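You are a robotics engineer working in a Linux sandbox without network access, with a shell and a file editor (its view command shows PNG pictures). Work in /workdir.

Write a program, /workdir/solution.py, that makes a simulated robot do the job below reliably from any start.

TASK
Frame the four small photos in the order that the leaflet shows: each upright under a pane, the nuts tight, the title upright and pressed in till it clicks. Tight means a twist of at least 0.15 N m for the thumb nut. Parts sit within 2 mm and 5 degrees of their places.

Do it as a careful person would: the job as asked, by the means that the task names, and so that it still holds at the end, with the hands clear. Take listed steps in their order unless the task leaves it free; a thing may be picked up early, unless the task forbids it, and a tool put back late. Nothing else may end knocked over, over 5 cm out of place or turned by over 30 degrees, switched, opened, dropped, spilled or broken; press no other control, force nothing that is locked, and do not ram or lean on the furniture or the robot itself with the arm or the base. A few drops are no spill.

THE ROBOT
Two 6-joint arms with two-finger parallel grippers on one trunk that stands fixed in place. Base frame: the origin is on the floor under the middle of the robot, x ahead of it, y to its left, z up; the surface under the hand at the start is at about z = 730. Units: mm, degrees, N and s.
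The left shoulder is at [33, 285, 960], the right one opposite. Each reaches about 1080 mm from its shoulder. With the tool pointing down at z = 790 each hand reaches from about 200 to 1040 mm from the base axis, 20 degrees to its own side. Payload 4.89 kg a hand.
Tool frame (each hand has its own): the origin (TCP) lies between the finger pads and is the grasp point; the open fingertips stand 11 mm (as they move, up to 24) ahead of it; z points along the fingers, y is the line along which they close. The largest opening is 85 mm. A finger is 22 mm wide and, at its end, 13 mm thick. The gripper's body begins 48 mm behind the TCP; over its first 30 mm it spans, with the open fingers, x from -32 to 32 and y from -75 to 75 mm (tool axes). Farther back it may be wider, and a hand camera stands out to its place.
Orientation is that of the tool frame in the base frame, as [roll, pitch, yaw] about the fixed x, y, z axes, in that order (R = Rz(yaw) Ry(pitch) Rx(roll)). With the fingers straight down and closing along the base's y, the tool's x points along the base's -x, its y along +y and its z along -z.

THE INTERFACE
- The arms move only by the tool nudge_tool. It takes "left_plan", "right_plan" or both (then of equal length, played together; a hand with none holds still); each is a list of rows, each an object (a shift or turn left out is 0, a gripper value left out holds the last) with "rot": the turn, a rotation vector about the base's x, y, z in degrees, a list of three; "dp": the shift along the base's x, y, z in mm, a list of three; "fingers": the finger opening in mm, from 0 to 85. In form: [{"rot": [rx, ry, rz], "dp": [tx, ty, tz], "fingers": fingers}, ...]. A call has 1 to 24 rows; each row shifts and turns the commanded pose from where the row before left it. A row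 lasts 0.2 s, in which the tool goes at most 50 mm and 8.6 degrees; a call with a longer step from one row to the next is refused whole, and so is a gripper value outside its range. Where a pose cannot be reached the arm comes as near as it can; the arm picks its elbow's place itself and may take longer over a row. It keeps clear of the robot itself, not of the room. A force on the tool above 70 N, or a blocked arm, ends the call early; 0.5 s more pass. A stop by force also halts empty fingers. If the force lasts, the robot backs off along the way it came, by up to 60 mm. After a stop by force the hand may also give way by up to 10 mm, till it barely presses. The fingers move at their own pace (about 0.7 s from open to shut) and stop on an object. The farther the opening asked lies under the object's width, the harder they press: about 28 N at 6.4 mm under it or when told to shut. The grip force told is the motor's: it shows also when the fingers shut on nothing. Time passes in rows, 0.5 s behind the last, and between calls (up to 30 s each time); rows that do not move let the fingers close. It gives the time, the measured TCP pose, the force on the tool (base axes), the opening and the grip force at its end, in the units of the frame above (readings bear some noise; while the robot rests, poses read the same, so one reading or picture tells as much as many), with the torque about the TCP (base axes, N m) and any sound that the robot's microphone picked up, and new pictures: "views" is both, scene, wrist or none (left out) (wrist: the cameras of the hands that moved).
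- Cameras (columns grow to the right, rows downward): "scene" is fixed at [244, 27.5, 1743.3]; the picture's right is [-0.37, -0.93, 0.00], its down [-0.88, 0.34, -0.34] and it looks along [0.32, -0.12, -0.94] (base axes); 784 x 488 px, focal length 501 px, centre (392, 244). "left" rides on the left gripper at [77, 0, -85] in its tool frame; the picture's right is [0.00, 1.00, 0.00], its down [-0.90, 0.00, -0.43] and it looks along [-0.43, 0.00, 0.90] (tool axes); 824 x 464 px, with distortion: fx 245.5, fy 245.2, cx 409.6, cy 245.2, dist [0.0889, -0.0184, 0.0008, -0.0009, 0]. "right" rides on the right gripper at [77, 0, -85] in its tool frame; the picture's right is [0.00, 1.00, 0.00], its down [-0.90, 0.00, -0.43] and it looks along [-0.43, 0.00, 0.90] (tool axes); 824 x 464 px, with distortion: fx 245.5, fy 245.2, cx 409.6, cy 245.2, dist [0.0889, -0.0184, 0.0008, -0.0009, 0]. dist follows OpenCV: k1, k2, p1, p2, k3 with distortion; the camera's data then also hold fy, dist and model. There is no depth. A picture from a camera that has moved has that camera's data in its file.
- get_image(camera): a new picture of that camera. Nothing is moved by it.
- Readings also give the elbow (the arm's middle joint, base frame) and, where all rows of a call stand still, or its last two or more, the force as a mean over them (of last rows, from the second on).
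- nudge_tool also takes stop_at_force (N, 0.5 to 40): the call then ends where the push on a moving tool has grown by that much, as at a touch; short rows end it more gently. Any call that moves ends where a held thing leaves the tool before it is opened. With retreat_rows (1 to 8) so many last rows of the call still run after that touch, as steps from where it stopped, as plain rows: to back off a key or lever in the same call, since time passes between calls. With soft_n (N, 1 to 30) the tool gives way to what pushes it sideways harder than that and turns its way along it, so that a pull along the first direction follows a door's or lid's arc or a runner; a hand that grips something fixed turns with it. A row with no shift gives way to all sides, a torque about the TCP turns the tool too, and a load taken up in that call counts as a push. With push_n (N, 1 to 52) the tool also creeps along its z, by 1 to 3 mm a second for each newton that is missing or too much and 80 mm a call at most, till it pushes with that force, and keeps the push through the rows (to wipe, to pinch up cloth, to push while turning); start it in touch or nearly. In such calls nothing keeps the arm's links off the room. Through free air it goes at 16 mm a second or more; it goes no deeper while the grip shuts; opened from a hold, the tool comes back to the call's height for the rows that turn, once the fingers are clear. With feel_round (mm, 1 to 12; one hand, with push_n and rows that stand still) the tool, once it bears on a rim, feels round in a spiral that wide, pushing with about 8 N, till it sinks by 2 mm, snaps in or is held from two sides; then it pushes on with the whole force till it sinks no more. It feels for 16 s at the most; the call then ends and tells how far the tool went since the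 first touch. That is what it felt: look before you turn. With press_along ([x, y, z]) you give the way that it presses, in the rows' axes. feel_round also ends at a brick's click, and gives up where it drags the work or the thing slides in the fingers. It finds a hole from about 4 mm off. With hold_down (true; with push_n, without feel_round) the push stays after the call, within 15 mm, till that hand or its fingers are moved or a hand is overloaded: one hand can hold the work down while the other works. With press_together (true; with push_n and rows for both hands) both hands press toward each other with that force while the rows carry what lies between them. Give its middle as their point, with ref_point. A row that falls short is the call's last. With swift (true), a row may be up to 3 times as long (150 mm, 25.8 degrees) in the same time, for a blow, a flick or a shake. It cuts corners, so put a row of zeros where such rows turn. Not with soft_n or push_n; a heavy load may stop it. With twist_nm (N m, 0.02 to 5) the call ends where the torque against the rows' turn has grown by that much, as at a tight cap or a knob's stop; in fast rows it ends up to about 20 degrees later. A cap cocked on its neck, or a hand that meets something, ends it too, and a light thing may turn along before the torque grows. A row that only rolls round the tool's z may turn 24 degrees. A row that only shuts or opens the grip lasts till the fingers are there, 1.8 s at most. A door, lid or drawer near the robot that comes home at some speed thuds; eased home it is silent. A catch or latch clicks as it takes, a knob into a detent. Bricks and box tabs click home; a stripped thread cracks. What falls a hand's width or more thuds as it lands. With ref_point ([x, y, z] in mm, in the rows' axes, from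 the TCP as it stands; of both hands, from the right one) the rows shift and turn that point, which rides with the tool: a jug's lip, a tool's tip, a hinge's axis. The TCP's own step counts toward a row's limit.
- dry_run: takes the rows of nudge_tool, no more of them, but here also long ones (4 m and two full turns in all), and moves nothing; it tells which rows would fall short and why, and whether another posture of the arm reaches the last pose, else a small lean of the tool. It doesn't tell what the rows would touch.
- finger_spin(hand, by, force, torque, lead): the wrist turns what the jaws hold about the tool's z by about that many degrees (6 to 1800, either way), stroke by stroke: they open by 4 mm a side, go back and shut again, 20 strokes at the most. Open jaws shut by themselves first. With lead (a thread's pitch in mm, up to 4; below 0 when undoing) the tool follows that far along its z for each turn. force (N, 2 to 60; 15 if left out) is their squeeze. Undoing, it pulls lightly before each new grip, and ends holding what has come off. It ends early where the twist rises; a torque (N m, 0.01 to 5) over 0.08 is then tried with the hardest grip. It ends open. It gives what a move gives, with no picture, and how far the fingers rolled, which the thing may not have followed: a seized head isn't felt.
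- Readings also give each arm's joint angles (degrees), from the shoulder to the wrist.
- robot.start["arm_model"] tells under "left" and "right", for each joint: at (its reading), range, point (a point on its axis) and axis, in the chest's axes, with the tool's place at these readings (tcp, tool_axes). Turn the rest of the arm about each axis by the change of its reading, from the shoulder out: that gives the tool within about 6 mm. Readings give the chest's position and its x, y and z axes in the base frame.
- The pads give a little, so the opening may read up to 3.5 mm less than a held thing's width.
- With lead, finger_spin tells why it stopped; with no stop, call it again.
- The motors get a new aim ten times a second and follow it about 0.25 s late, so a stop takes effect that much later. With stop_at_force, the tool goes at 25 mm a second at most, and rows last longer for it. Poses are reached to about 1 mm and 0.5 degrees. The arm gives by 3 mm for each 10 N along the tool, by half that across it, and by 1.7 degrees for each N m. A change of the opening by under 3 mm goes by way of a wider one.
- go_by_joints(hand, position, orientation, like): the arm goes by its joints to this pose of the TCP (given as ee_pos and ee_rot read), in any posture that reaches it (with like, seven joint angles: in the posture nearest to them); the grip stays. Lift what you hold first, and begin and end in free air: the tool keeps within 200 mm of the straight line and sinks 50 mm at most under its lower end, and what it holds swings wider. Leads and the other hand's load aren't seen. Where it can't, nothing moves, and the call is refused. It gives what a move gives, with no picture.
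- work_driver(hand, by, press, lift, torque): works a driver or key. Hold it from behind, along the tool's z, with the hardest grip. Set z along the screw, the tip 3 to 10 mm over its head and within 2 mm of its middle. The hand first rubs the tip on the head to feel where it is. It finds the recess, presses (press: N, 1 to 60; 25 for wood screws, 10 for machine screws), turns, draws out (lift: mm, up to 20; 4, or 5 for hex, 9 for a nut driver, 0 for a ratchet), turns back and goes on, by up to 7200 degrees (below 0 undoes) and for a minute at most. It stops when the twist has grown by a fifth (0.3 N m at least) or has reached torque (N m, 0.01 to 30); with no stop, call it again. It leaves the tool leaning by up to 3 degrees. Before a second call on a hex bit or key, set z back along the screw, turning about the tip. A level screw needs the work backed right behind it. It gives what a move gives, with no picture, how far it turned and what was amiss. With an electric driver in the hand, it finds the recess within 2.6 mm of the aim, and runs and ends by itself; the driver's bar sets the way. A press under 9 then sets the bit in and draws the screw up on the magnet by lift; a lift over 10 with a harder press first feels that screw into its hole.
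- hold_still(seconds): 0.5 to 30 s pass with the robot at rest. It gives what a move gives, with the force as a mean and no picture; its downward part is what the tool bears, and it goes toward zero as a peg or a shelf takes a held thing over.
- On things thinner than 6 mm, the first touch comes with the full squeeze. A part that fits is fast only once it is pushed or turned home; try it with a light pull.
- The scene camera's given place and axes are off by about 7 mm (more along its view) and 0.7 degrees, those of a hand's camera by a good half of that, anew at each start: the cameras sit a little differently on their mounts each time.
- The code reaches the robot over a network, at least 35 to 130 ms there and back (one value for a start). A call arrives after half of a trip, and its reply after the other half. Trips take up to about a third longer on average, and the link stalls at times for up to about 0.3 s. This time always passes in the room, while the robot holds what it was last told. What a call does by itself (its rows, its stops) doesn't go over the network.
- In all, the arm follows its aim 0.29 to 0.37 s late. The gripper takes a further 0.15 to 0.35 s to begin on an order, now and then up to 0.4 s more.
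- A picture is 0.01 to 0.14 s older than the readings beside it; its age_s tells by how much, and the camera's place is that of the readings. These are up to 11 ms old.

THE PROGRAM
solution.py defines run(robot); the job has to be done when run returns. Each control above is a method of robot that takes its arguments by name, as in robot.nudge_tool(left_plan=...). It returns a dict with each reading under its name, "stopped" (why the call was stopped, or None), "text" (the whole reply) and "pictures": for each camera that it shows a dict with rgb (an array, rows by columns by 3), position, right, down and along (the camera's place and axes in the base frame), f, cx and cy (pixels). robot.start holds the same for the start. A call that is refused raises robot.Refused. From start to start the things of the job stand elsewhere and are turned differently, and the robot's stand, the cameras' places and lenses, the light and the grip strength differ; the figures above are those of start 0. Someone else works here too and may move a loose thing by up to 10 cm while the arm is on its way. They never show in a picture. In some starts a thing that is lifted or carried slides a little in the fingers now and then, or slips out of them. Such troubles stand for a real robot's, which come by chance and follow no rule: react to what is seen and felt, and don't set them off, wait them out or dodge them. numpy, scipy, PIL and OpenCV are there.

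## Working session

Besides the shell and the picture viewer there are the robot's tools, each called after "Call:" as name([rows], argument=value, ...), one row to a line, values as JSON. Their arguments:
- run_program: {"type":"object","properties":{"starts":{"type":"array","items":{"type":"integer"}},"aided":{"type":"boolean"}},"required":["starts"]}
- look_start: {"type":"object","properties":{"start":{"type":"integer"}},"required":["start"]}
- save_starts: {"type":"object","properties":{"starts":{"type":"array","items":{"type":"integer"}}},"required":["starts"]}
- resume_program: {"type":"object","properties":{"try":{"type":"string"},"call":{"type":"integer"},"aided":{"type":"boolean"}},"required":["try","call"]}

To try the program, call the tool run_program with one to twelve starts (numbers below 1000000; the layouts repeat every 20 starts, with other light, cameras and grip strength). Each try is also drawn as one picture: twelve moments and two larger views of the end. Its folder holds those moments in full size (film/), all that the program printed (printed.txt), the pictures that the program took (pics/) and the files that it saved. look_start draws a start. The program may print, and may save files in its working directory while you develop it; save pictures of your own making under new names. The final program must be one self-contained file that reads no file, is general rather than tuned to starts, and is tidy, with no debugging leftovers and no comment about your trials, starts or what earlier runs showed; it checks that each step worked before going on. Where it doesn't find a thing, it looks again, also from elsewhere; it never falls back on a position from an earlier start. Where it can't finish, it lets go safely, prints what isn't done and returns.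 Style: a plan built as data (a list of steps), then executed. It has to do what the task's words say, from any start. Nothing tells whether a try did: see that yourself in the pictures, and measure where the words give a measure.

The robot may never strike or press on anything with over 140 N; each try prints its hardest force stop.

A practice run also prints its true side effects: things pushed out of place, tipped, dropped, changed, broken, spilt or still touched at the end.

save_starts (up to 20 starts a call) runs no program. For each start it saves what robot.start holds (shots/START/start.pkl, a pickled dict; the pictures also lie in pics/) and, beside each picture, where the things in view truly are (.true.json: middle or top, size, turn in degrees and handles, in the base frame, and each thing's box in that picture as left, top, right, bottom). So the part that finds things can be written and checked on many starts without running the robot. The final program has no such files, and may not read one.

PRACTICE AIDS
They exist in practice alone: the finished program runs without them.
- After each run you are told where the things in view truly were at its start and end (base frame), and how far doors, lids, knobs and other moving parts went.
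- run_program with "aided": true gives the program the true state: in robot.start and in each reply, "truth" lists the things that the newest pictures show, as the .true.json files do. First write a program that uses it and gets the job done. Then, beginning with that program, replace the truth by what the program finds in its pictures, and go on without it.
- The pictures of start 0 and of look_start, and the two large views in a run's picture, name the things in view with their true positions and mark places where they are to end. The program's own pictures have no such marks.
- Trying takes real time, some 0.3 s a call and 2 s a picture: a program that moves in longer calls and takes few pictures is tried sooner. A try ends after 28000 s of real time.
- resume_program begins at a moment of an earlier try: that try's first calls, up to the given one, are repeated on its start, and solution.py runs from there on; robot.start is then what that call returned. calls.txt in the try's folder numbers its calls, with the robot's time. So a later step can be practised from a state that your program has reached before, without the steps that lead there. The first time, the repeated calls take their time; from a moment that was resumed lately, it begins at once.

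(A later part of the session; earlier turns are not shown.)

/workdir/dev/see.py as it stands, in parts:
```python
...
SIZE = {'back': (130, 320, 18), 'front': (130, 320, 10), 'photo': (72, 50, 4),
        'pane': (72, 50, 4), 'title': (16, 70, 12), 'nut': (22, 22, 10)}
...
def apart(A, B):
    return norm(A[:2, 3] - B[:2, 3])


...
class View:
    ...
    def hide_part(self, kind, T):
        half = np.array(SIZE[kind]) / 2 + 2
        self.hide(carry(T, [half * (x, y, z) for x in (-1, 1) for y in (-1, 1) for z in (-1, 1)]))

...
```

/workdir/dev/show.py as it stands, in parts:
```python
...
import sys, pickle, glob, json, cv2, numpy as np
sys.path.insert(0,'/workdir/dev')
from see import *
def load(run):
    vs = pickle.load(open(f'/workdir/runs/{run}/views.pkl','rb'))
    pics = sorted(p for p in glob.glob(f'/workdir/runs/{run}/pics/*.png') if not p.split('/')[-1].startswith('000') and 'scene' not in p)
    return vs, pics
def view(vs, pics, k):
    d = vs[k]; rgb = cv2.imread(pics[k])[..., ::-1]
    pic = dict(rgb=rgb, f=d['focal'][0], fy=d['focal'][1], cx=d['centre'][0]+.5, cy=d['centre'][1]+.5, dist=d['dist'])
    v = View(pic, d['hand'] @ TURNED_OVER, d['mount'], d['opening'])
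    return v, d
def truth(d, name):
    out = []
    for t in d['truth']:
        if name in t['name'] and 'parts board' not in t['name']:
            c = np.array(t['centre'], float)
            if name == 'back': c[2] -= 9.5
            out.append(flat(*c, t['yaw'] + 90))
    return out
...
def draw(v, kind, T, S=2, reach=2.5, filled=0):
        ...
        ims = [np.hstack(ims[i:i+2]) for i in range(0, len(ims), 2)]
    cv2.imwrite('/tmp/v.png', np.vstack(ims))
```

Call:
run_program(starts=[0,1,2,3,5,7,12,18], aided=true)

```text
start 0: the program ran to its end; ended at 871 s after 405 calls; force stops 0; side effects: none; picture: runs/011_start0/film.png
truly, at the start (base frame, mm): pocketed back board middle [707.0, -50.0, 757.0], turned -90.0 degrees; small poppy photo middle [625.0, 285.0, 751.0], turned -86.0 degrees; acrylic pane middle [515.0, -385.0, 751.0], turned -93.0 degrees; small beach photo middle [515.0, 190.0, 751.0], turned -89.0 degrees; acrylic pane middle [515.0, -290.0, 751.0], turned -91.0 degrees; small autumn photo middle [625.0, 190.0, 751.0], turned -92.0 degrees; acrylic pane middle [625.0, -385.0, 751.0], turned -89.0 degrees; small snow photo middle [515.0, 285.0, 751.0], turned -95.0 degrees; acrylic pane middle [625.0, -290.0, 751.0], turned -87.0 degrees; four-window front middle [530.0, -50.0, 754.0], turned -90.0 degrees; thumb nut middle [697.0, 156.0, 744.0], turned -71.0 degrees; thumb nut middle [637.0, 359.0, 739.0], turned -11.0 degrees; thumb nut middle [799.0, 173.0, 744.0], turned 41.0 degrees; thumb nut middle [699.0, 251.0, 744.0], turned 45.0 degrees; title plate middle [725.0, -264.0, 745.0], turned -122.0 degrees; seasons frame parts board middle [625.0, -50.0, 739.0], turned -90.0 degrees
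truly, at the end (base frame, mm): pocketed back board middle [707.0, -50.0, 757.0], turned -90.0 degrees; small poppy photo middle [714.0, 58.0, 751.0], turned -90.0 degrees; acrylic pane middle [515.0, -385.0, 751.0], turned -93.0 degrees; small beach photo middle [714.0, -14.0, 751.0], turned -91.0 degrees; acrylic pane middle [515.0, -290.0, 751.0], turned -91.0 degrees; small autumn photo middle [713.0, -86.0, 751.0], turned -90.0 degrees; acrylic pane middle [625.0, -385.0, 751.0], turned -89.0 degrees; small snow photo middle [713.0, -158.0, 751.0], turned -90.0 degrees; acrylic pane middle [625.0, -290.0, 751.0], turned -87.0 degrees; four-window front middle [530.0, -50.0, 754.0], turned -90.0 degrees; thumb nut middle [697.0, 156.0, 744.0], turned -71.0 degrees; thumb nut middle [637.0, 359.0, 739.0], turned -11.0 degrees; thumb nut middle [799.0, 173.0, 744.0], turned 41.0 degrees; thumb nut middle [699.0, 251.0, 744.0], turned 45.0 degrees; title plate middle [725.0, -264.0, 745.0], turned -122.0 degrees; round foot middle [720.0, -545.0, 739.0], turned -90.0 degrees
226 winter photo: the winter photo is not seen in its place
400 winter photo: the winter photo could not be made out
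634 winter photo: the winter photo could not be made out
866 winter photo: the winter photo could not be made out
866 Not done: winter photo, pane 1, pane 2, pane 3, pane 4, front, nut 1, nut 2, nut 3, nut 4, title
871 end; feels ['summer photo', 'fall photo'] cpu 348 pics 156

start 1: the program ran to its end; ended at 724 s after 374 calls; force stops 0; side effects: none; picture: runs/011_start1/film.png
truly, at the start (base frame, mm): pocketed back board middle [704.0, 42.0, 757.0], turned -91.0 degrees; small poppy photo middle [626.0, 378.0, 751.0], turned -87.0 degrees; acrylic pane middle [508.0, -290.0, 751.0], turned -94.0 degrees; small beach photo middle [515.0, 284.0, 751.0], turned -90.0 degrees; acrylic pane middle [509.0, -195.0, 751.0], turned -92.0 degrees; small autumn photo middle [625.0, 283.0, 751.0], turned -93.0 degrees; acrylic pane middle [618.0, -292.0, 751.0], turned -90.0 degrees; small snow photo middle [516.0, 379.0, 751.0], turned -96.0 degrees; acrylic pane middle [619.0, -197.0, 751.0], turned -88.0 degrees; four-window front middle [527.0, 44.0, 754.0], turned -91.0 degrees; thumb nut middle [806.0, 323.0, 740.0], turned 47.0 degrees; thumb nut middle [722.0, 316.0, 744.0], turned -30.0 degrees; thumb nut middle [770.0, 422.0, 744.0], turned -154.0 degrees; thumb nut middle [788.0, 243.0, 744.0], turned 167.0 degrees; title plate middle [795.0, -269.0, 745.0], turned -50.0 degrees; seasons frame parts board middle [622.0, 43.0, 739.0], turned -91.0 degrees
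truly, at the end (base frame, mm): pocketed back board middle [588.0, 23.0, 757.0], turned -64.0 degrees; small poppy photo middle [548.0, 124.0, 751.0], turned -64.0 degrees; acrylic pane middle [579.0, 58.0, 755.0], turned -64.0 degrees; small beach photo middle [579.0, 59.0, 751.0], turned -64.0 degrees; acrylic pane middle [610.0, -6.0, 755.0], turned -64.0 degrees; small autumn photo middle [610.0, -6.0, 751.0], turned -64.0 degrees; acrylic pane middle [641.0, -71.0, 755.0], turned -64.0 degrees; small snow photo middle [641.0, -71.0, 751.0], turned -64.0 degrees; acrylic pane middle [548.0, 123.0, 755.0], turned -64.0 degrees; four-window front middle [588.0, 24.0, 762.0], turned -64.0 degrees; thumb nut middle [799.0, 324.0, 735.0], turned 37.0 degrees; thumb nut middle [524.0, -91.0, 744.0], turned 67.0 degrees; thumb nut middle [612.0, 413.0, 744.0], turned -145.0 degrees; thumb nut middle [572.0, 180.0, 777.0], turned -127.0 degrees; title plate middle [787.0, -272.0, 736.0], turned -42.0 degrees; finial collar middle [720.0, -525.0, 735.0], turned -90.0 degrees
511 nut 1: the nut 1 is not seen in its place
595 nut 1: the nut 1 does not go in
651 nut 1: the nut 1 does not go in
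706 nut 1: the nut 1 does not go in
718 Not done: nut 1, nut 2, nut 3, nut 4, title
724 end; feels ['pane 2', 'pane 4', 'nut 1', 'nut 1', 'nut 1'] cpu 115 pics 79

start 2: the program ran to its end; ended at 1080 s after 470 calls; force stops 0; side effects: none; picture: runs/011_start2/film.png
truly, at the start (base frame, mm): pocketed back board middle [807.0, 100.0, 757.0], turned -90.0 degrees; small poppy photo middle [725.0, 435.0, 751.0], turned -86.0 degrees; acrylic pane middle [615.0, -235.0, 751.0], turned -93.0 degrees; small beach photo middle [615.0, 340.0, 751.0], turned -89.0 degrees; acrylic pane middle [615.0, -140.0, 751.0], turned -91.0 degrees; small autumn photo middle [725.0, 340.0, 751.0], turned -92.0 degrees; acrylic pane middle [725.0, -235.0, 751.0], turned -89.0 degrees; small snow photo middle [615.0, 435.0, 751.0], turned -95.0 degrees; acrylic pane middle [725.0, -140.0, 751.0], turned -87.0 degrees; four-window front middle [630.0, 100.0, 754.0], turned -90.0 degrees; thumb nut middle [562.0, 494.0, 744.0], turned -58.0 degrees; thumb nut middle [821.0, 365.0, 744.0], turned -66.0 degrees; thumb nut middle [544.0, 426.0, 740.0], turned 137.0 degrees; thumb nut middle [795.0, 508.0, 740.0], turned -154.0 degrees; title plate middle [884.0, -132.0, 745.0], turned 130.0 degrees; seasons frame parts board middle [725.0, 100.0, 739.0], turned -90.0 degrees
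truly, at the end (base frame, mm): pocketed back board middle [809.0, 103.0, 757.0], turned -90.0 degrees; small poppy photo middle [816.0, 210.0, 751.0], turned -90.0 degrees; acrylic pane middle [615.0, -235.0, 751.0], turned -93.0 degrees; small beach photo middle [816.0, 139.0, 751.0], turned -90.0 degrees; acrylic pane middle [615.0, -140.0, 751.0], turned -91.0 degrees; small autumn photo middle [816.0, 67.0, 751.0], turned -90.0 degrees; acrylic pane middle [725.0, -235.0, 751.0], turned -89.0 degrees; small snow photo middle [816.0, -5.0, 751.0], turned -90.0 degrees; acrylic pane middle [725.0, -140.0, 751.0], turned -87.0 degrees; four-window front middle [630.0, 100.0, 754.0], turned -90.0 degrees; thumb nut middle [562.0, 494.0, 744.0], turned -58.0 degrees; thumb nut middle [821.0, 365.0, 744.0], turned -66.0 degrees; thumb nut middle [543.0, 426.0, 740.0], turned 138.0 degrees; thumb nut middle [795.0, 508.0, 740.0], turned -153.0 degrees; title plate middle [884.0, -132.0, 745.0], turned 130.0 degrees
241 winter photo: the winter photo is not seen in its place
465 winter photo: the winter photo could not be made out
772 winter photo: the winter photo could not be made out
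1074 winter photo: the winter photo could not be made out
1074 Not done: winter photo, pane 1, pane 2, pane 3, pane 4, front, nut 1, nut 2, nut 3, nut 4, title
1080 end; feels ['spring photo', 'fall photo', 'winter photo'] cpu 353 pics 156

start 3: the program ran to its end; ended at 1100 s after 637 calls; force stops 0; side effects: sf pane2 is still touched; picture: runs/011_start3/film.png
truly, at the start (base frame, mm): pocketed back board middle [769.0, -9.0, 757.0], turned -88.0 degrees; small poppy photo middle [657.0, 341.0, 751.0], turned -86.0 degrees; acrylic pane middle [550.0, -329.0, 751.0], turned -93.0 degrees; small beach photo middle [547.0, 246.0, 751.0], turned -89.0 degrees; acrylic pane middle [549.0, -234.0, 751.0], turned -91.0 degrees; small autumn photo middle [657.0, 246.0, 751.0], turned -92.0 degrees; acrylic pane middle [660.0, -329.0, 751.0], turned -89.0 degrees; small snow photo middle [547.0, 341.0, 751.0], turned -95.0 degrees; acrylic pane middle [659.0, -234.0, 751.0], turned -87.0 degrees; four-window front middle [563.0, 6.0, 754.0], turned -90.0 degrees; thumb nut middle [637.0, 413.0, 740.0], turned -135.0 degrees; thumb nut middle [770.0, 215.0, 744.0], turned -40.0 degrees; thumb nut middle [746.0, 284.0, 744.0], turned -103.0 degrees; thumb nut middle [532.0, 404.0, 744.0], turned 125.0 degrees; title plate middle [748.0, -349.0, 745.0], turned 71.0 degrees; seasons frame parts board middle [658.0, 6.0, 739.0], turned -90.0 degrees
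truly, at the end (base frame, mm): pocketed back board middle [771.0, -11.0, 757.0], turned -87.0 degrees; small poppy photo middle [772.0, 97.0, 751.0], turned -87.0 degrees; acrylic pane middle [776.0, 25.0, 755.0], turned -88.0 degrees; small beach photo middle [776.0, 25.0, 751.0], turned -87.0 degrees; acrylic pane middle [779.0, -47.0, 755.0], turned -87.0 degrees; small autumn photo middle [779.0, -46.0, 751.0], turned -87.0 degrees; acrylic pane middle [570.0, -68.0, 761.0], turned -89.0 degrees; small snow photo middle [783.0, -119.0, 751.0], turned -87.0 degrees; acrylic pane middle [772.0, 97.0, 755.0], turned -87.0 degrees; four-window front middle [564.0, 6.0, 754.0], turned -90.0 degrees; thumb nut middle [637.0, 414.0, 740.0], turned -135.0 degrees; thumb nut middle [770.0, 215.0, 744.0], turned -40.0 degrees; thumb nut middle [746.0, 284.0, 744.0], turned -103.0 degrees; thumb nut middle [532.0, 404.0, 744.0], turned 125.0 degrees; title plate middle [748.0, -349.0, 745.0], turned 71.0 degrees; seasons frame parts board middle [658.0, 6.0, 739.0], turned -90.0 degrees
556 pane 4: the pane 4 could not be brought to its place
757 pane 4: the pane 4 could not be brought to its place
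952 pane 4: the pane 4 could not be brought to its place
1100 TIME CAP
1100 end; feels ['spring photo', 'pane 1'] cpu 173 pics 153

start 5: the program ran to its end; ended at 1027 s after 536 calls; force stops 0; side effects: none; picture: runs/011_start5/film.png
truly, at the start (base frame, mm): pocketed back board middle [893.0, -94.0, 757.0], turned 90.0 degrees; small poppy photo middle [775.0, 335.0, 751.0], turned -86.0 degrees; acrylic pane middle [665.0, -335.0, 751.0], turned -93.0 degrees; small beach photo middle [665.0, 240.0, 751.0], turned -89.0 degrees; acrylic pane middle [665.0, -240.0, 751.0], turned -91.0 degrees; small autumn photo middle [775.0, 240.0, 751.0], turned -92.0 degrees; acrylic pane middle [775.0, -335.0, 751.0], turned -89.0 degrees; small snow photo middle [665.0, 335.0, 751.0], turned -95.0 degrees; acrylic pane middle [775.0, -240.0, 751.0], turned -87.0 degrees; four-window front middle [680.0, 0.0, 754.0], turned -90.0 degrees; thumb nut middle [875.0, 410.0, 739.0], turned -7.0 degrees; thumb nut middle [846.0, 97.0, 744.0], turned 138.0 degrees; thumb nut middle [921.0, 408.0, 740.0], turned -3.0 degrees; thumb nut middle [974.0, 250.0, 735.0], turned 163.0 degrees; title plate middle [913.0, -359.0, 745.0], turned 153.0 degrees; seasons frame parts board middle [775.0, 0.0, 739.0], turned -90.0 degrees
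truly, at the end (base frame, mm): pocketed back board middle [868.0, -87.0, 757.0], turned 98.0 degrees; small poppy photo middle [876.0, -195.0, 751.0], turned 98.0 degrees; acrylic pane middle [876.0, -195.0, 755.0], turned -82.0 degrees; small beach photo middle [700.0, -73.0, 765.0], turned 89.0 degrees; acrylic pane middle [708.0, -53.0, 769.0], turned -93.0 degrees; small autumn photo middle [856.0, -52.0, 751.0], turned 98.0 degrees; acrylic pane middle [775.0, -335.0, 751.0], turned -89.0 degrees; small snow photo middle [846.0, 19.0, 751.0], turned 98.0 degrees; acrylic pane middle [714.0, -82.0, 761.0], turned -93.0 degrees; four-window front middle [679.0, 0.0, 754.0], turned -90.0 degrees; thumb nut middle [875.0, 411.0, 739.0], turned -7.0 degrees; thumb nut middle [846.0, 97.0, 744.0], turned 138.0 degrees; thumb nut middle [921.0, 409.0, 740.0], turned -3.0 degrees; thumb nut middle [974.0, 250.0, 735.0], turned 163.0 degrees; title plate middle [913.0, -359.0, 745.0], turned 153.0 degrees
476 pane 3: stopped in row 8 (right hand): the held thing left the tool
550 pane 3: stopped in row 6 (right hand): the held thing left the tool
708 pane 3: stopped in row 6 (right hand): the held thing left the tool
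1021 pane 3: the pane 3 could not be made out
1021 Not done: pane 3, pane 4, front, nut 1, nut 2, nut 3, nut 4, title
1027 end; feels ['fall photo', 'winter photo', 'pane 1', 'pane 2'] cpu 252 pics 144

start 7: the program ran to its end; ended at 918 s after 532 calls; force stops 0; side effects: none; picture: runs/011_start7/film.png
truly, at the start (base frame, mm): pocketed back board middle [794.0, 136.0, 757.0], turned 92.0 degrees; small poppy photo middle [675.0, 435.0, 751.0], turned -86.0 degrees; acrylic pane middle [565.0, -235.0, 751.0], turned -93.0 degrees; small beach photo middle [565.0, 340.0, 751.0], turned -89.0 degrees; acrylic pane middle [565.0, -140.0, 751.0], turned -91.0 degrees; small autumn photo middle [675.0, 340.0, 751.0], turned -92.0 degrees; acrylic pane middle [675.0, -235.0, 751.0], turned -89.0 degrees; small snow photo middle [565.0, 435.0, 751.0], turned -95.0 degrees; acrylic pane middle [675.0, -140.0, 751.0], turned -87.0 degrees; four-window front middle [580.0, 100.0, 754.0], turned -90.0 degrees; thumb nut middle [835.0, 386.0, 744.0], turned -45.0 degrees; thumb nut middle [744.0, 343.0, 744.0], turned -73.0 degrees; thumb nut middle [802.0, 325.0, 744.0], turned 177.0 degrees; thumb nut middle [849.0, 509.0, 739.0], turned 6.0 degrees; title plate middle [816.0, -125.0, 745.0], turned -48.0 degrees; seasons frame parts board middle [675.0, 100.0, 739.0], turned -90.0 degrees
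truly, at the end (base frame, mm): pocketed back board middle [800.0, 139.0, 757.0], turned 93.0 degrees; small poppy photo middle [799.0, 30.0, 751.0], turned 93.0 degrees; acrylic pane middle [799.0, 30.0, 755.0], turned -87.0 degrees; small beach photo middle [795.0, 103.0, 751.0], turned 93.0 degrees; acrylic pane middle [589.0, 172.0, 761.0], turned -86.0 degrees; small autumn photo middle [791.0, 174.0, 751.0], turned 93.0 degrees; acrylic pane middle [675.0, -235.0, 751.0], turned -89.0 degrees; small snow photo middle [786.0, 246.0, 751.0], turned 93.0 degrees; acrylic pane middle [795.0, 102.0, 755.0], turned -87.0 degrees; four-window front middle [580.0, 100.0, 754.0], turned -90.0 degrees; thumb nut middle [835.0, 386.0, 744.0], turned -45.0 degrees; thumb nut middle [744.0, 343.0, 744.0], turned -73.0 degrees; thumb nut middle [802.0, 325.0, 744.0], turned 177.0 degrees; thumb nut middle [849.0, 510.0, 739.0], turned 6.0 degrees; title plate middle [816.0, -125.0, 745.0], turned -48.0 degrees; ball bead middle [770.0, -565.0, 744.0], turned -90.0 degrees
204 fall photo: stopped in row 8 (left hand): the held thing left the tool
547 pane 3: the pane 3 could not be brought to its place
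734 pane 3: the pane 3 could not be brought to its place
875 pane 3: the pane 3 is not in the fingers
908 pane 3: the pane 3 is not in the fingers
912 Not done: pane 3, pane 4, front, nut 1, nut 2, nut 3, nut 4, title
918 end; feels ['summer photo', 'fall photo'] cpu 160 pics 126

start 12: the program ran to its end; ended at 847 s after 406 calls; force stops 0; side effects: none; picture: runs/011_start12/film.png
truly, at the start (base frame, mm): pocketed back board middle [705.0, -15.0, 757.0], turned -90.0 degrees; small poppy photo middle [622.0, 320.0, 751.0], turned -86.0 degrees; acrylic pane middle [514.0, -350.0, 751.0], turned -93.0 degrees; small beach photo middle [512.0, 225.0, 751.0], turned -89.0 degrees; acrylic pane middle [514.0, -255.0, 751.0], turned -91.0 degrees; small autumn photo middle [622.0, 225.0, 751.0], turned -92.0 degrees; acrylic pane middle [624.0, -350.0, 751.0], turned -89.0 degrees; small snow photo middle [512.0, 320.0, 751.0], turned -95.0 degrees; acrylic pane middle [624.0, -255.0, 751.0], turned -87.0 degrees; four-window front middle [528.0, -15.0, 754.0], turned -90.0 degrees; thumb nut middle [754.0, 341.0, 744.0], turned 65.0 degrees; thumb nut middle [805.0, -69.0, 740.0], turned -173.0 degrees; thumb nut middle [606.0, 392.0, 740.0], turned -170.0 degrees; thumb nut middle [436.0, 332.0, 741.0], turned 86.0 degrees; title plate middle [785.0, -298.0, 745.0], turned -61.0 degrees; seasons frame parts board middle [623.0, -15.0, 739.0], turned -90.0 degrees
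truly, at the end (base frame, mm): pocketed back board middle [705.0, -17.0, 757.0], turned -90.0 degrees; small poppy photo middle [713.0, 91.0, 751.0], turned -90.0 degrees; acrylic pane middle [514.0, -350.0, 751.0], turned -93.0 degrees; small beach photo middle [712.0, 19.0, 751.0], turned -89.0 degrees; acrylic pane middle [514.0, -255.0, 751.0], turned -91.0 degrees; small autumn photo middle [712.0, -54.0, 751.0], turned -90.0 degrees; acrylic pane middle [624.0, -350.0, 751.0], turned -89.0 degrees; small snow photo middle [712.0, -125.0, 751.0], turned -90.0 degrees; acrylic pane middle [624.0, -255.0, 751.0], turned -87.0 degrees; four-window front middle [528.0, -15.0, 754.0], turned -90.0 degrees; thumb nut middle [754.0, 341.0, 744.0], turned 65.0 degrees; thumb nut middle [805.0, -69.0, 740.0], turned -173.0 degrees; thumb nut middle [606.0, 392.0, 740.0], turned -170.0 degrees; thumb nut middle [436.0, 332.0, 741.0], turned 86.0 degrees; title plate middle [785.0, -298.0, 745.0], turned -61.0 degrees; round foot middle [720.0, -495.0, 739.0], turned -90.0 degrees
231 winter photo: the winter photo is not seen in its place
394 winter photo: the winter photo could not be made out
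621 winter photo: the winter photo could not be made out
842 winter photo: the winter photo could not be made out
842 Not done: winter photo, pane 1, pane 2, pane 3, pane 4, front, nut 1, nut 2, nut 3, nut 4, title
847 end; feels ['summer photo'] cpu 353 pics 156

start 18: the program ran to its end; ended at 530 s after 279 calls; force stops 0; side effects: none; picture: runs/011_start18/film.png
truly, at the start (base frame, mm): pocketed back board middle [809.0, -10.0, 757.0], turned -89.0 degrees; small poppy photo middle [719.0, 323.0, 751.0], turned -85.0 degrees; acrylic pane middle [625.0, -349.0, 751.0], turned -92.0 degrees; small beach photo middle [611.0, 225.0, 751.0], turned -88.0 degrees; acrylic pane middle [622.0, -254.0, 751.0], turned -90.0 degrees; small autumn photo middle [721.0, 228.0, 751.0], turned -91.0 degrees; acrylic pane middle [735.0, -347.0, 751.0], turned -88.0 degrees; small snow photo middle [609.0, 320.0, 751.0], turned -94.0 degrees; acrylic pane middle [732.0, -252.0, 751.0], turned -86.0 degrees; four-window front middle [632.0, -14.0, 754.0], turned -89.0 degrees; thumb nut middle [809.0, 365.0, 744.0], turned -176.0 degrees; thumb nut middle [904.0, 165.0, 740.0], turned -143.0 degrees; thumb nut middle [788.0, 289.0, 744.0], turned 27.0 degrees; thumb nut middle [910.0, 121.0, 741.0], turned -92.0 degrees; title plate middle [835.0, -218.0, 745.0], turned -11.0 degrees; seasons frame parts board middle [727.0, -12.0, 739.0], turned -89.0 degrees
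truly, at the end (base frame, mm): pocketed back board middle [807.0, -10.0, 757.0], turned -89.0 degrees; small poppy photo middle [813.0, 99.0, 751.0], turned -89.0 degrees; acrylic pane middle [625.0, -349.0, 751.0], turned -92.0 degrees; small beach photo middle [814.0, 27.0, 751.0], turned -89.0 degrees; acrylic pane middle [812.0, 99.0, 755.0], turned -89.0 degrees; small autumn photo middle [815.0, -46.0, 751.0], turned -89.0 degrees; acrylic pane middle [815.0, -46.0, 755.0], turned -88.0 degrees; small snow photo middle [817.0, -118.0, 751.0], turned -89.0 degrees; acrylic pane middle [814.0, 27.0, 755.0], turned -89.0 degrees; four-window front middle [632.0, -14.0, 754.0], turned -89.0 degrees; thumb nut middle [809.0, 365.0, 744.0], turned -176.0 degrees; thumb nut middle [904.0, 165.0, 740.0], turned -144.0 degrees; thumb nut middle [788.0, 289.0, 744.0], turned 27.0 degrees; thumb nut middle [910.0, 121.0, 741.0], turned -92.0 degrees; title plate middle [835.0, -218.0, 745.0], turned -11.0 degrees
292 pane 1: there is no way to grip the pane 1
309 pane 1: the pane 1 is not in the fingers
496 pane 4: there is no way to grip the pane 4
505 pane 4: there is no way to grip the pane 4
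513 pane 4: there is no way to grip the pane 4
522 pane 4: there is no way to grip the pane 4
522 Not done: pane 4, front, nut 1, nut 2, nut 3, nut 4, title
530 end; feels ['spring photo', 'pane 3'] cpu 117 pics 68
```

```bash
cd /workdir; n() { grep -v '      \. ' runs/$1/notes.txt | awk -v a=$2 -v b=$3 '$1>=a && $1<=b' | grep -v 'fit inspect\|look' | cut -c1-160; }; echo == 0; n 011_start0 215 232; echo == 3;  n 011_start3 345 420; echo == 18; n 011_start18 275 312; n 011_start18 470 500; grep 'look' runs/011_start0/notes.txt | awk '$1>215 && $1<235'; grep 'look' runs/011_start3/notes.txt | awk '$1>345 && $1<420' | tr '\n' ' '
```

```text
== 0
 226.0     fit track back [706.4 -50.5 747.8] y-0.1 t0.0 moved [-0.7 -0.3 -0. ] agree 0.81 sight 0.95 err [-0.6 -0.5  0.3] yaw -0.1 truetilt 0
 226.0     fit confirm photo [ 713.9 -158.6  750.8] y-0.1 t0.0 moved [ 0.5 -0.1 -0. ] agree 0.81 sight 1.0 err [ 0.9 -0.6 -0.2] yaw -0.1 truetilt 0
 226.0 PRINT winter photo: the winter photo is not seen in its place
== 3
 346.2     fit grounded pane [ 549.8 -234.5  750.7] y-0.5 t0.0 moved [0.  0.1 0. ] agree 0.94 sight 1.0 err [ 0.8 -0.5 -0.3] yaw 0.5 truetilt 0
 346.2   inspect pane 3 right True [ 549.8 -234.5  750.7] y-0.5 t0.0
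 358.6   took pane 3 right held [  0.5   0.  -18.2] y0.0 t0.3 direct True cost 0.33
 361.2     fit check_seat pane [778.3 -47.2 791. ] y2.2 t0.8 moved [-0.3 -0.1  0.4] agree 1.0 sight 0.69 err [ 0.3 -0.2 -0. ] yaw 0.2 truetilt 1
 361.2     fit check_seat pane [778.5 -47.2 790.6] y2.3 t0.3 moved [-0.  -0.1  0. ] agree 0.98 sight 0.69 err [ 0.5 -0.2 -0.4] yaw 0.3 truetilt 1
 361.2   seat True [  0.5   0.  -18.2] y0.0 t0.3
 361.2     fit track back [771.6 -10.9 747.7] y2.6 t0.0 moved [ 0.6 -0.3 -0. ] agree 0.59 sight 0.68 err [0.6 0.1 0.2] yaw -0.4 truetilt 0
 361.2   fetched; home hand [779.5 -46.5 772.9] y2.2 t0.3
 370.3     fit track back [771.4 -11.  747.7] y2.4 t0.0 moved [-0.2 -0.2 -0. ] agree 0.58 sight 0.93 err [ 0.4 -0.   0.2] yaw -0.6 truetilt 0
 370.3     fit confirm pane [780.8 -46.9 754.7] y2.5 t0.0 moved [ 0.9 -0.3 -0. ] agree 0.78 sight 1.0 err [ 1.8  0.1 -0.3] yaw -0.5 truetilt 0
 370.3 STEP pane 4
 375.3     fit grounded pane [ 660.  -329.1  750.7] y1.5 t0.0 moved [-0.2 -0.1 -0. ] agree 0.94 sight 0.98 err [ 0.  -0.1 -0.3] yaw 0.5 truetilt 0
 375.3   inspect pane 4 right True [ 660.  -329.1  750.7] y1.5 t0.0
 387.3   took pane 4 right held [  1.1   0.  -18.2] y0.0 t0.0 direct True cost 0.45
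 389.7     fit check_seat pane [ 782.2 -118.2  789.5] y2.3 t1.9 moved [ 1.  -0.   0.1] agree 0.82 sight 0.69 err [ 1.2 -0.2 -0.5] yaw 0.3 truetilt 1
 389.7     fit check_seat pane [ 781.2 -118.2  789.5] y2.0 t0.1 moved [ 0. -0.  0.] agree 0.76 sight 0.69 err [ 0.2 -0.2 -0.5] yaw 0.0 truetilt 1
 389.7   seat True [  1.1   0.  -18.2] y0.0 t0.0
 389.7     fit track back [771.3  -8.  747.7] y1.8 t0.0 moved [-0.3  2.9  0. ] agree 0.45 sight 0.65 err [0.3 3.  0.2] yaw -1.2 truetilt 0
 399.7   set down [570.8 -66.6 760.7] y0.1 t0.0
 402.3   search back [770.8 -11.  748.1] y2.5 t0.0 err [-0.2  0.   0.6] yaw -0.5 truetilt 0
 409.2     fit grounded back [771.4 -11.1 747.7] y2.5 t0.0 moved [ 0.3 -0.5  0. ] agree 0.67 sight 0.99 err [ 0.4 -0.1  0.2] yaw -0.5 truetilt 0
 409.2   inspect back right True [771.4 -11.1 747.7] y2.5 t0.0
 414.2     fit grounded pane [570.8 -66.6 760.7] y0.2 t0.0 moved [0.  0.2 0. ] agree 0.7 sight 0.99 err [ 0.8  0.4 -0.3] yaw 0.2 truetilt 0
 414.2   inspect pane 4 right True [570.8 -66.6 760.7] y0.2 t0.0
== 18
 276.2   inspect pane 1 left False [626.5 225.5 752.9] y1.9 t0.0
 283.8   search pane 1 [835.3  22.2 744.9] y0.6 t0.0 err [103.3 274.2  -6.1] yaw -3.4 truetilt 0
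 291.8     fit grounded pane [831.3  25.9 750.2] y1.3 t0.0 moved [ 0.1  0.1 -0. ] agree 0.63 sight 0.99 err [ 99.3 277.9  -0.8] yaw -2.7 truetilt 0
 291.8   inspect pane 1 left True [831.3  25.9 750.2] y1.3 t0.0
 291.8 PRINT pane 1: there is no way to grip the pane 1
 298.8   inspect pane 1 left True [ 622.6 -254.9  750.2] y0.4 t7.5
 309.1 PRINT pane 1: the pane 1 is not in the fingers
 482.6     fit track back [807.8  -9.8 747.6] y1.1 t0.0 moved [-2.   0.1 -0. ] agree 0.67 sight 0.93 err [0.8 0.2 0.1] yaw 0.1 truetilt 0
 482.6     fit confirm pane [814.8 -45.7 754.6] y1.5 t0.0 moved [-0.7 -0.  -0. ] agree 0.89 sight 1.0 err [-0.2  0.3 -0.4] yaw -0.5 truetilt 0
 482.6 STEP pane 4
 495.7   inspect pane 4 left True [828.6  26.6 755.2] y1.4 t5.9
 495.7 PRINT pane 4: there is no way to grip the pane 4
 226.0     look 30
 346.2     look 40  361.2     look 41  370.3     look 42  373.7     look 43  375.3     look 44  389.7     look 45  402.3     look 46  407.6     look 47  409.2     look 48  412.6     look 49  414.2     look 50 
```

```bash
cd /workdir; cat >> dev/show.py <<'EOF'
EOF
cat > dev/mont.py <<'EOF'
"""mont.py run:k[:kind] ...  -> /tmp/v.png"""
import sys; sys.path.insert(0,'/workdir/dev')
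from show import *
ims=[]; cache={}
for a in sys.argv[1:]:
    run,k,*kind=a.split(':'); kind=kind[0] if kind else None
    if run not in cache: cache[run]=load(run)
    v,d=view(*cache[run],int(k))
    Ts=truth(d,kind) if kind else []
    if d['held'] and kind and kind not in d['held'][0]: v.hide_part(next(k for k in SIZE if k in d['held'][0]), d['hand']@d['held'][1])
    if not kind: v.free[:]=1
    im=draw(v,kind,min(Ts,key=lambda T: apart(T,d['hand'])) if Ts else None,1,filled=d.get('filled',0))
    cv2.putText(im,a,(5,455),0,0.6,(0,255,255),2); ims.append(im)
if len(ims)%2: ims.append(ims[0]*0)
cv2.imwrite('/tmp/v.png',np.vstack([np.hstack(ims[i:i+2]) for i in range(0,len(ims),2)]))
EOF
python dev/mont.py 011_start0:30 011_start3:42 011_start3:45:back 011_start3:48:back 011_start3:50 011_start3:44
```

```text
(no output)
```

View /tmp/v.png

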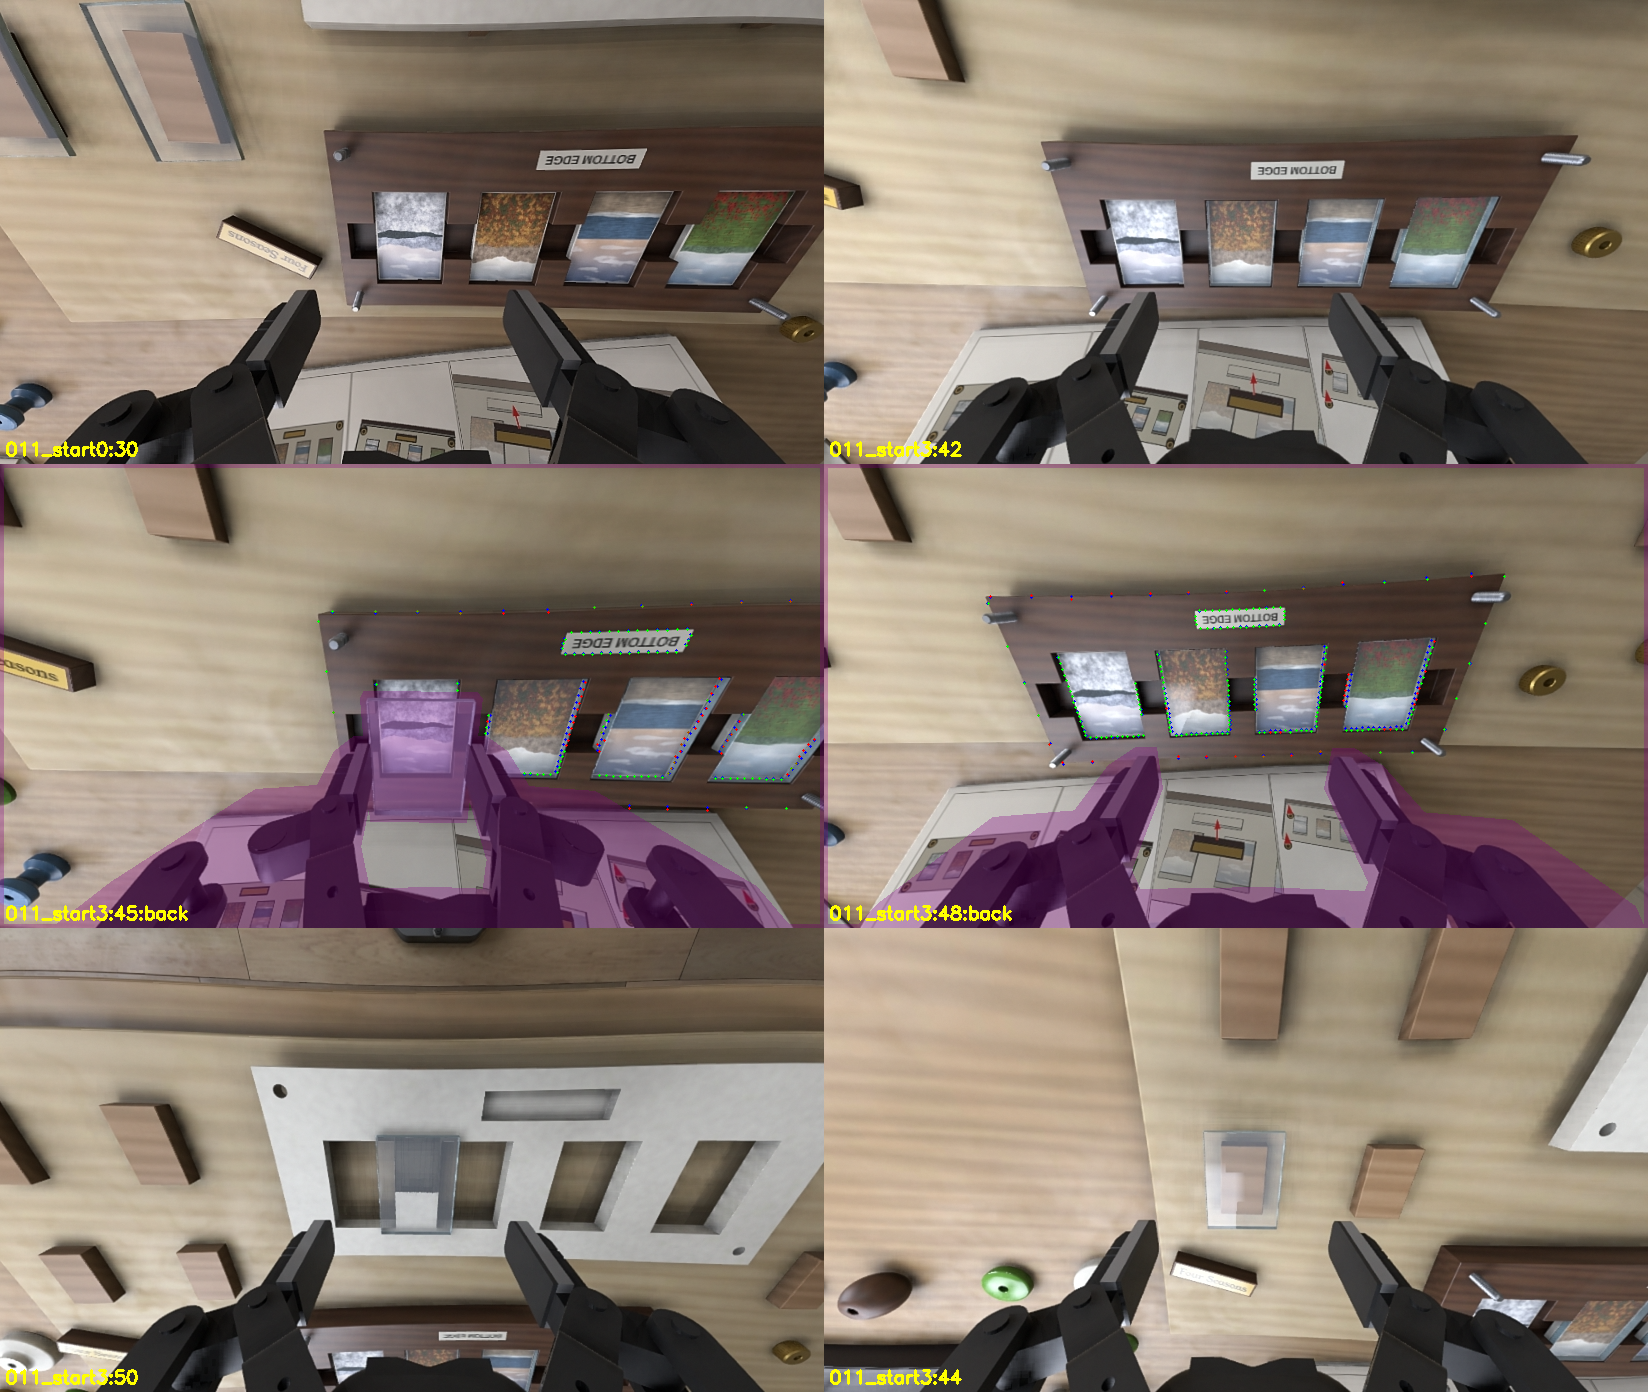

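```bash
cd /workdir; n() { grep -v '      \. ' runs/$1/notes.txt | awk -v a=$2 -v b=$3 '$1>=a && $1<=b' | grep -v 'fit inspect\|check_seat\|  seat' | cut -c1-150; }; n 011_start5 465 560 | grep -v 'fit track'; echo; awk '$1>=425 && $1<=600' runs/011_start1/notes.txt | grep -v 'fit inspect\|look' | grep -v '\. [0-9]* [lr] nudge_ [0-9]* \[[^]]*\] \[[0-9]*\]  ->' | cut -c1-230
```

```text
 473.5   took pane 3 right held [ -0.1   0.  -18.9] y0.0 t0.1 direct True cost 1.03
 475.6 PRINT pane 3: stopped in row 8 (right hand): the held thing left the tool; the commanded pose is now the measured one
 479.0     look 49
 479.0   search pane 3 [ 783.8 -110.2  746.9] y7.3 t0.0 err [ 0.8 -0.2 -5.1] yaw -0.7 truetilt 18
 484.8     look 50
 486.3     look 51
 486.3   inspect pane 3 right True [ 782.7 -110.2  750.9] y8.5 t18.4
 506.9   took pane 3 right held [ -0.9   0.  -17.8] y0.0 t0.3 direct True cost 18.46
 508.5     look 52
 517.7   set down [687.  -71.6 760.7] y0.0 t0.0
 520.0     look 53
 520.0   search back [867.7 -86.7 748.5] y-171.8 t0.0 err [-0.3  0.3  1. ] yaw 0.2 truetilt 0
 525.5     look 54
 526.9     look 55
 526.9     fit grounded back [868.1 -86.8 747.7] y-171.7 t0.0 moved [0.1 0.1 0. ] agree 0.75 sight 0.99 err [0.1 0.2 0.2] yaw 0.3 truetilt 0
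 526.9   inspect back right True [868.1 -86.8 747.7] y-171.7 t0.0
 530.5     look 56
 531.9     look 57
 531.9     fit grounded pane [686.6 -70.1 760.7] y0.3 t0.0 moved [0.1 0.3 0. ] agree 0.64 sight 0.99 err [-0.4 -0.1 -0.3] yaw 0.3 truetilt 0
 531.9   inspect pane 3 right True [686.6 -70.1 760.7] y0.3 t0.0
 546.0   took pane 3 right held [  0.    0.  -18.7] y0.0 t0.2 direct True cost 1.07
 547.9     look 58
 550.0 PRINT pane 3: stopped in row 6 (right hand): the held thing left the tool; the commanded pose is now the measured one
 553.5     look 59
 553.5   search back [867.7 -86.8 748.6] y-171.7 t0.0 err [-0.3  0.2  1.1] yaw 0.3 truetilt 0
 559.2     look 60

 426.1     fit grounded back [706.3  45.5 747.8] y-0.5 t0.0 moved [ 0.4 -0.   0. ] agree 0.6 sight 0.99 err [ 0.3 -0.5  0.3] yaw -0.5 truetilt 0
 426.1   inspect back left True [706.3  45.5 747.8] y-0.5 t0.0
 430.2     fit grounded front [527.   44.4 754. ] y-0.6 t0.0 moved [ 0.  -0.1  0. ] agree 0.96 sight 0.98 err [-0.   0.4  0. ] yaw 0.4 truetilt 0
 430.2   inspect front left True [527.   44.4 754. ] y-0.6 t0.0
 435.6       . 239 l nudge_ 6 [  0.1  -0.1 -25.4] [] {'stop_at_force': 6} -> [527.   44.4 784.1] [179.9   0.1 179.1] F [ 0.6 -0.2 -0.4] w 41.2   
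 437.5       . 240 l nudge_ 6 [  0.   0. -10.] [] {'stop_at_force': 5} -> [527.4  44.5 773.9] [179.9   0.1 179.1] F [-0.1 -0.2 -0.5] w 41.2   
 441.9   took front left held [ -0.3   0.  -19.9] y0.0 t0.1 direct True cost 0.26
 443.9     fit check_seat front [706.3  45.4 789. ] y-0.7 t0.1 moved [-0.1  0.3 -0.3] agree 0.87 sight 0.55 err [ 0.3  0.4 -0. ] yaw 0.3 truetilt 0
 443.9     fit check_seat front [706.2  44.6 789.2] y-0.6 t0.1 moved [-0.2 -0.6 -0. ] agree 0.78 sight 0.55 err [ 0.2 -0.4  0.2] yaw 0.4 truetilt 0
 443.9   seat True [ -0.5  -0.6 -19.9] y0.3 t0.1
 443.9   fetched; home hand [706.8  46.  781.7] y-0.7 t0.1
 455.3       . 251 l nudge_ 24 [  0.   -0.  -23.6] [] {'stop_at_force': 7} -> [707.1  46.3 781.9] [-179.9    0.3  179.6] F [-1.9  0.   3.7] w 28.9   
 456.2       . 252 l nudge_ 1 [ 0. -0. -1.] [] {'stop_at_force': 7} -> [707.1  46.3 781.9] [-179.8    0.3  179.6] F [-1.4  1.2  5.1] w 28.9   
 460.4     fit confirm front [706.8  46.1 761.8] y-0.3 t0.0 moved [0.5 0.7 0. ] agree 0.89 sight 0.88 err [-0.2  0.1 -0.2] yaw -0.3 truetilt 0
 460.4 STEP nut 1
 466.1     fit_nut [789.1 242.8 743.4] y163.4 t1.4 0.94 1.0 err [ 1.1 -0.2 -0.6] yaw -93.6 truetilt 0
 466.1     fit grounded nut [788.8 242.8 743.8] y-165.7 t0.0 moved [-0.3  0.1 -0. ] agree 0.71 sight 1.0 err [ 0.8 -0.2 -0.2] yaw -62.7 truetilt 0
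 466.1   inspect nut 1 left True [788.8 242.8 743.8] y-165.7 t0.0
 473.0       . 263 l nudge_ 7 [  0.1   0.  -34.9] [] {'stop_at_force': 6} -> [788.4 242.  774.1] [179.9   0.1 179.5] F [0.7 0.3 0.9] w 32.4   
 474.9       . 264 l nudge_ 6 [  0.   0. -10.] [] {'stop_at_force': 5} -> [788.8 242.8 765. ] [179.9   0.1 179.5] F [-0.1  0.2  0.1] w 32.4   
 479.5   took nut 1 left held [ -0.    0.  -21.1] y0.0 t0.1 direct True cost 0.14
 480.9     fit check_seat nut [760.4 193.7 789.3] y-0.6 t0.2 moved [ 0.  -0.1 -0. ] agree 0.84 sight 0.65 err [ 0.4 -0.3 -0.7] yaw 102.4 truetilt 0
 480.9     fit check_seat nut [760.4 193.7 789.3] y-5.0 t0.1 moved [ 0.  -0.1 -0. ] agree 0.86 sight 0.67 err [ 0.4 -0.3 -0.7] yaw 98.0 truetilt 0
 480.9   seat True [ -0.    0.  -21.1] y0.0 t0.1
 480.9     fit track front [707.4  46.1 761.8] y-0.2 t0.0 moved [ 0.6 -0.  -0. ] agree 0.96 sight 0.48 err [ 0.4  0.1 -0.2] yaw -0.2 truetilt 0
 480.9   fetched; home hand [760.7 193.9 792.9] y-0.3 t0.1
 484.4       . 271 l nudge_ 9 [ 0.1  0.1 -8.8] [] {'stop_at_force': 4} -> [760.1 193.7 798.3] [179.8   0.1 179.5] F [-0.6  0.9  0.8] w 21.5 stopped in r  
 503.6       . 272 l finger 0  [] {'hand': 'left', 'by': 300, 'lead': 1.0, 'torque': 0.25} -> [760.  193.6 797.9] [179.8  -0.4  59.2] F [ 1.   0.  -0.1] w 32.7   300.0
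 510.7     fit track front [707.1  46.4 761.8] y-0.2 t0.0 moved [0.1 0.2 0. ] agree 0.93 sight 0.71 err [ 0.1 -0.6 -0.2] yaw -0.2 truetilt 0
 510.7     fit confirm nut [762.9 193.3 771.8] y47.7 t0.0 moved [ 2.3 -0.8  0. ] agree 0.25 sight 1.0 err [ 2.9 -0.7 -5.2] yaw 91.7 truetilt 0
 510.7 PRINT nut 1: the nut 1 is not seen in its place
 516.1     fit_nut [760.4 193.6 776.9] y-129.7 t0.9 0.97 1.0 err [ 0.4 -0.4 -0.1] yaw -85.7 truetilt 0
 516.1     fit grounded nut [760.4 193.6 776.9] y-109.4 t0.0 moved [-0.  0.  0.] agree 0.94 sight 1.0 err [ 0.4 -0.4 -0.1] yaw -65.4 truetilt 0
 516.1   inspect nut 1 left True [760.4 193.6 776.9] y-109.4 t0.0
 521.1       . 283 l nudge_ 1 [-0.  -0.1 -1.8] [] {'stop_at_force': 6} -> [760.5 194.3 807.5] [ 179.8    0.3 -180. ] F [ 0.2  0.5 -0.1] w 33.2   
 523.0       . 284 l nudge_ 6 [  0.   0. -10.] [] {'stop_at_force': 5} -> [760.3 194.3 797.5] [ 179.8    0.3 -180. ] F [-0.1 -0.7 -0.2] w 33.2   
 527.0   took nut 1 left held [  0.    0.  -20.6] y0.0 t0.3 direct True cost 0.52
 528.1     fit check_seat nut [760.5 193.8 789.5] y-0.2 t1.3 moved [-0.5 -0.1 -0.1] agree 0.9 sight 0.67 err [-0.5 -0.2  0.5] yaw 43.8 truetilt 2
 528.1     fit check_seat nut [760.4 193.8 789.6] y-2.1 t0.3 moved [-0.6 -0.1 -0. ] agree 0.9 sight 0.67 err [-0.6 -0.2  0.6] yaw 41.9 truetilt 2
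 528.1   seat True [  0.    0.  -20.6] y0.0 t0.3
 528.1     fit track front [713.2  46.6 761.8] y-2.0 t0.0 moved [6.3 0.2 0. ] agree 0.29 sight 0.55 err [ 6.2 -0.4 -6.2] yaw -2.0 truetilt 2
 532.2       . 291 l nudge_ 8 [ -0.4  -0.2 -39.2] [] {'stop_at_force': 5} -> [564.2 179.5 807.1] [-179.9    0.7  179.7] F [ 0.2 -1.5 -4.9] w 21.4 stopped in r  
 533.5   set down [563.4 178.8 743.8] y-0.6 t0.0
 535.9   search front [586.5  23.5 761.7] y25.4 t0.0 err [ 0.5 -0.5 -0.3] yaw 0.4 truetilt 0
 542.8     fit grounded front [586.1  23.8 761.7] y25.5 t0.0 moved [ 0. -0.  0.] agree 0.89 sight 0.93 err [ 0.1 -0.2 -0.3] yaw 0.5 truetilt 0
 542.8   inspect front left True [586.1  23.8 761.7] y25.5 t0.0
 551.1     fit_nut [719.2 315.1 743.9] y-0.2 t36.9 0.01 1.0 err [-79.8  -8.9   8.9] yaw -127.2 truetilt 0
 551.1   inspect nut 1 left False [718.6 315.3 743.8] y0.0 t0.0
 554.4   search nut 1 [583.2 300.5 743.8] y0.0 t0.0 err [ 1.2 -0.5 -0.2] yaw -69.0 truetilt 0
 559.5     fit_nut [582.  300.6 744.4] y-109.0 t2.0 0.96 1.0 err [ 0.  -0.4  0.4] yaw -178.0 truetilt 0
 559.5     fit grounded nut [582.3 300.6 743.8] y-74.3 t0.0 moved [ 0.3 -0.   0. ] agree 0.45 sight 1.0 err [ 0.3 -0.4 -0.2] yaw -143.3 truetilt 0
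 559.5   inspect nut 1 left True [582.3 300.6 743.8] y-74.3 t0.0
 566.9       . 311 l nudge_ 7 [  0.1  -0.1 -34.8] [] {'stop_at_force': 6} -> [581.9 301.1 774.6] [ 179.9    0.1 -179.8] F [-0.3 -0.4  0. ] w 32.7   
 568.8       . 312 l nudge_ 6 [  0.   0. -10.] [] {'stop_at_force': 5} -> [582.3 300.3 764.5] [ 179.9    0.2 -179.8] F [-1.2 -0.3 -0.4] w 32.7   
 573.0   took nut 1 left held [ -0.1   0.  -20.9] y0.0 t0.2 direct True cost 0.66
 574.8     fit check_seat nut [571.1 179.1 790.1] y9.6 t5.2 moved [ 0.2 -0.1  0.2] agree 0.6 sight 0.67 err [ 0.1 -0.9  0.1] yaw -55.4 truetilt 1
 574.8     fit check_seat nut [571.  179.2 789.9] y21.6 t0.1 moved [ 0.1 -0.   0. ] agree 0.53 sight 0.69 err [ 0.  -0.8 -0.1] yaw -43.4 truetilt 1
 574.8   seat True [ -0.1   0.  -20.9] y0.0 t0.2
 574.8     fit track front [586.4  23.4 761.7] y25.5 t0.0 moved [ 0.2 -0.3  0. ] agree 0.87 sight 0.54 err [ 0.4 -0.6 -0.3] yaw 0.5 truetilt 0
 574.8   fetched; home hand [570.4 180.  792.6] y-4.5 t0.2
 577.6       . 319 l nudge_ 10 [-0.1  0.1 -9.4] [] {'stop_at_force': 4} -> [570.9 179.5 807.1] [179.8   0.2 175.8] F [ 0.4  0.  -1.1] w 22.0 stopped in r  
 594.9       . 320 l nudge_ 3 [0 0 0] [] {'push_n': 6, 'feel_round': 2} -> [570.8 179.3 803.7] [179.9   0.1 174.3] F [-1.6  1.1  5.8] w 22.0   
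 594.9 PRINT nut 1: the nut 1 does not go in
```

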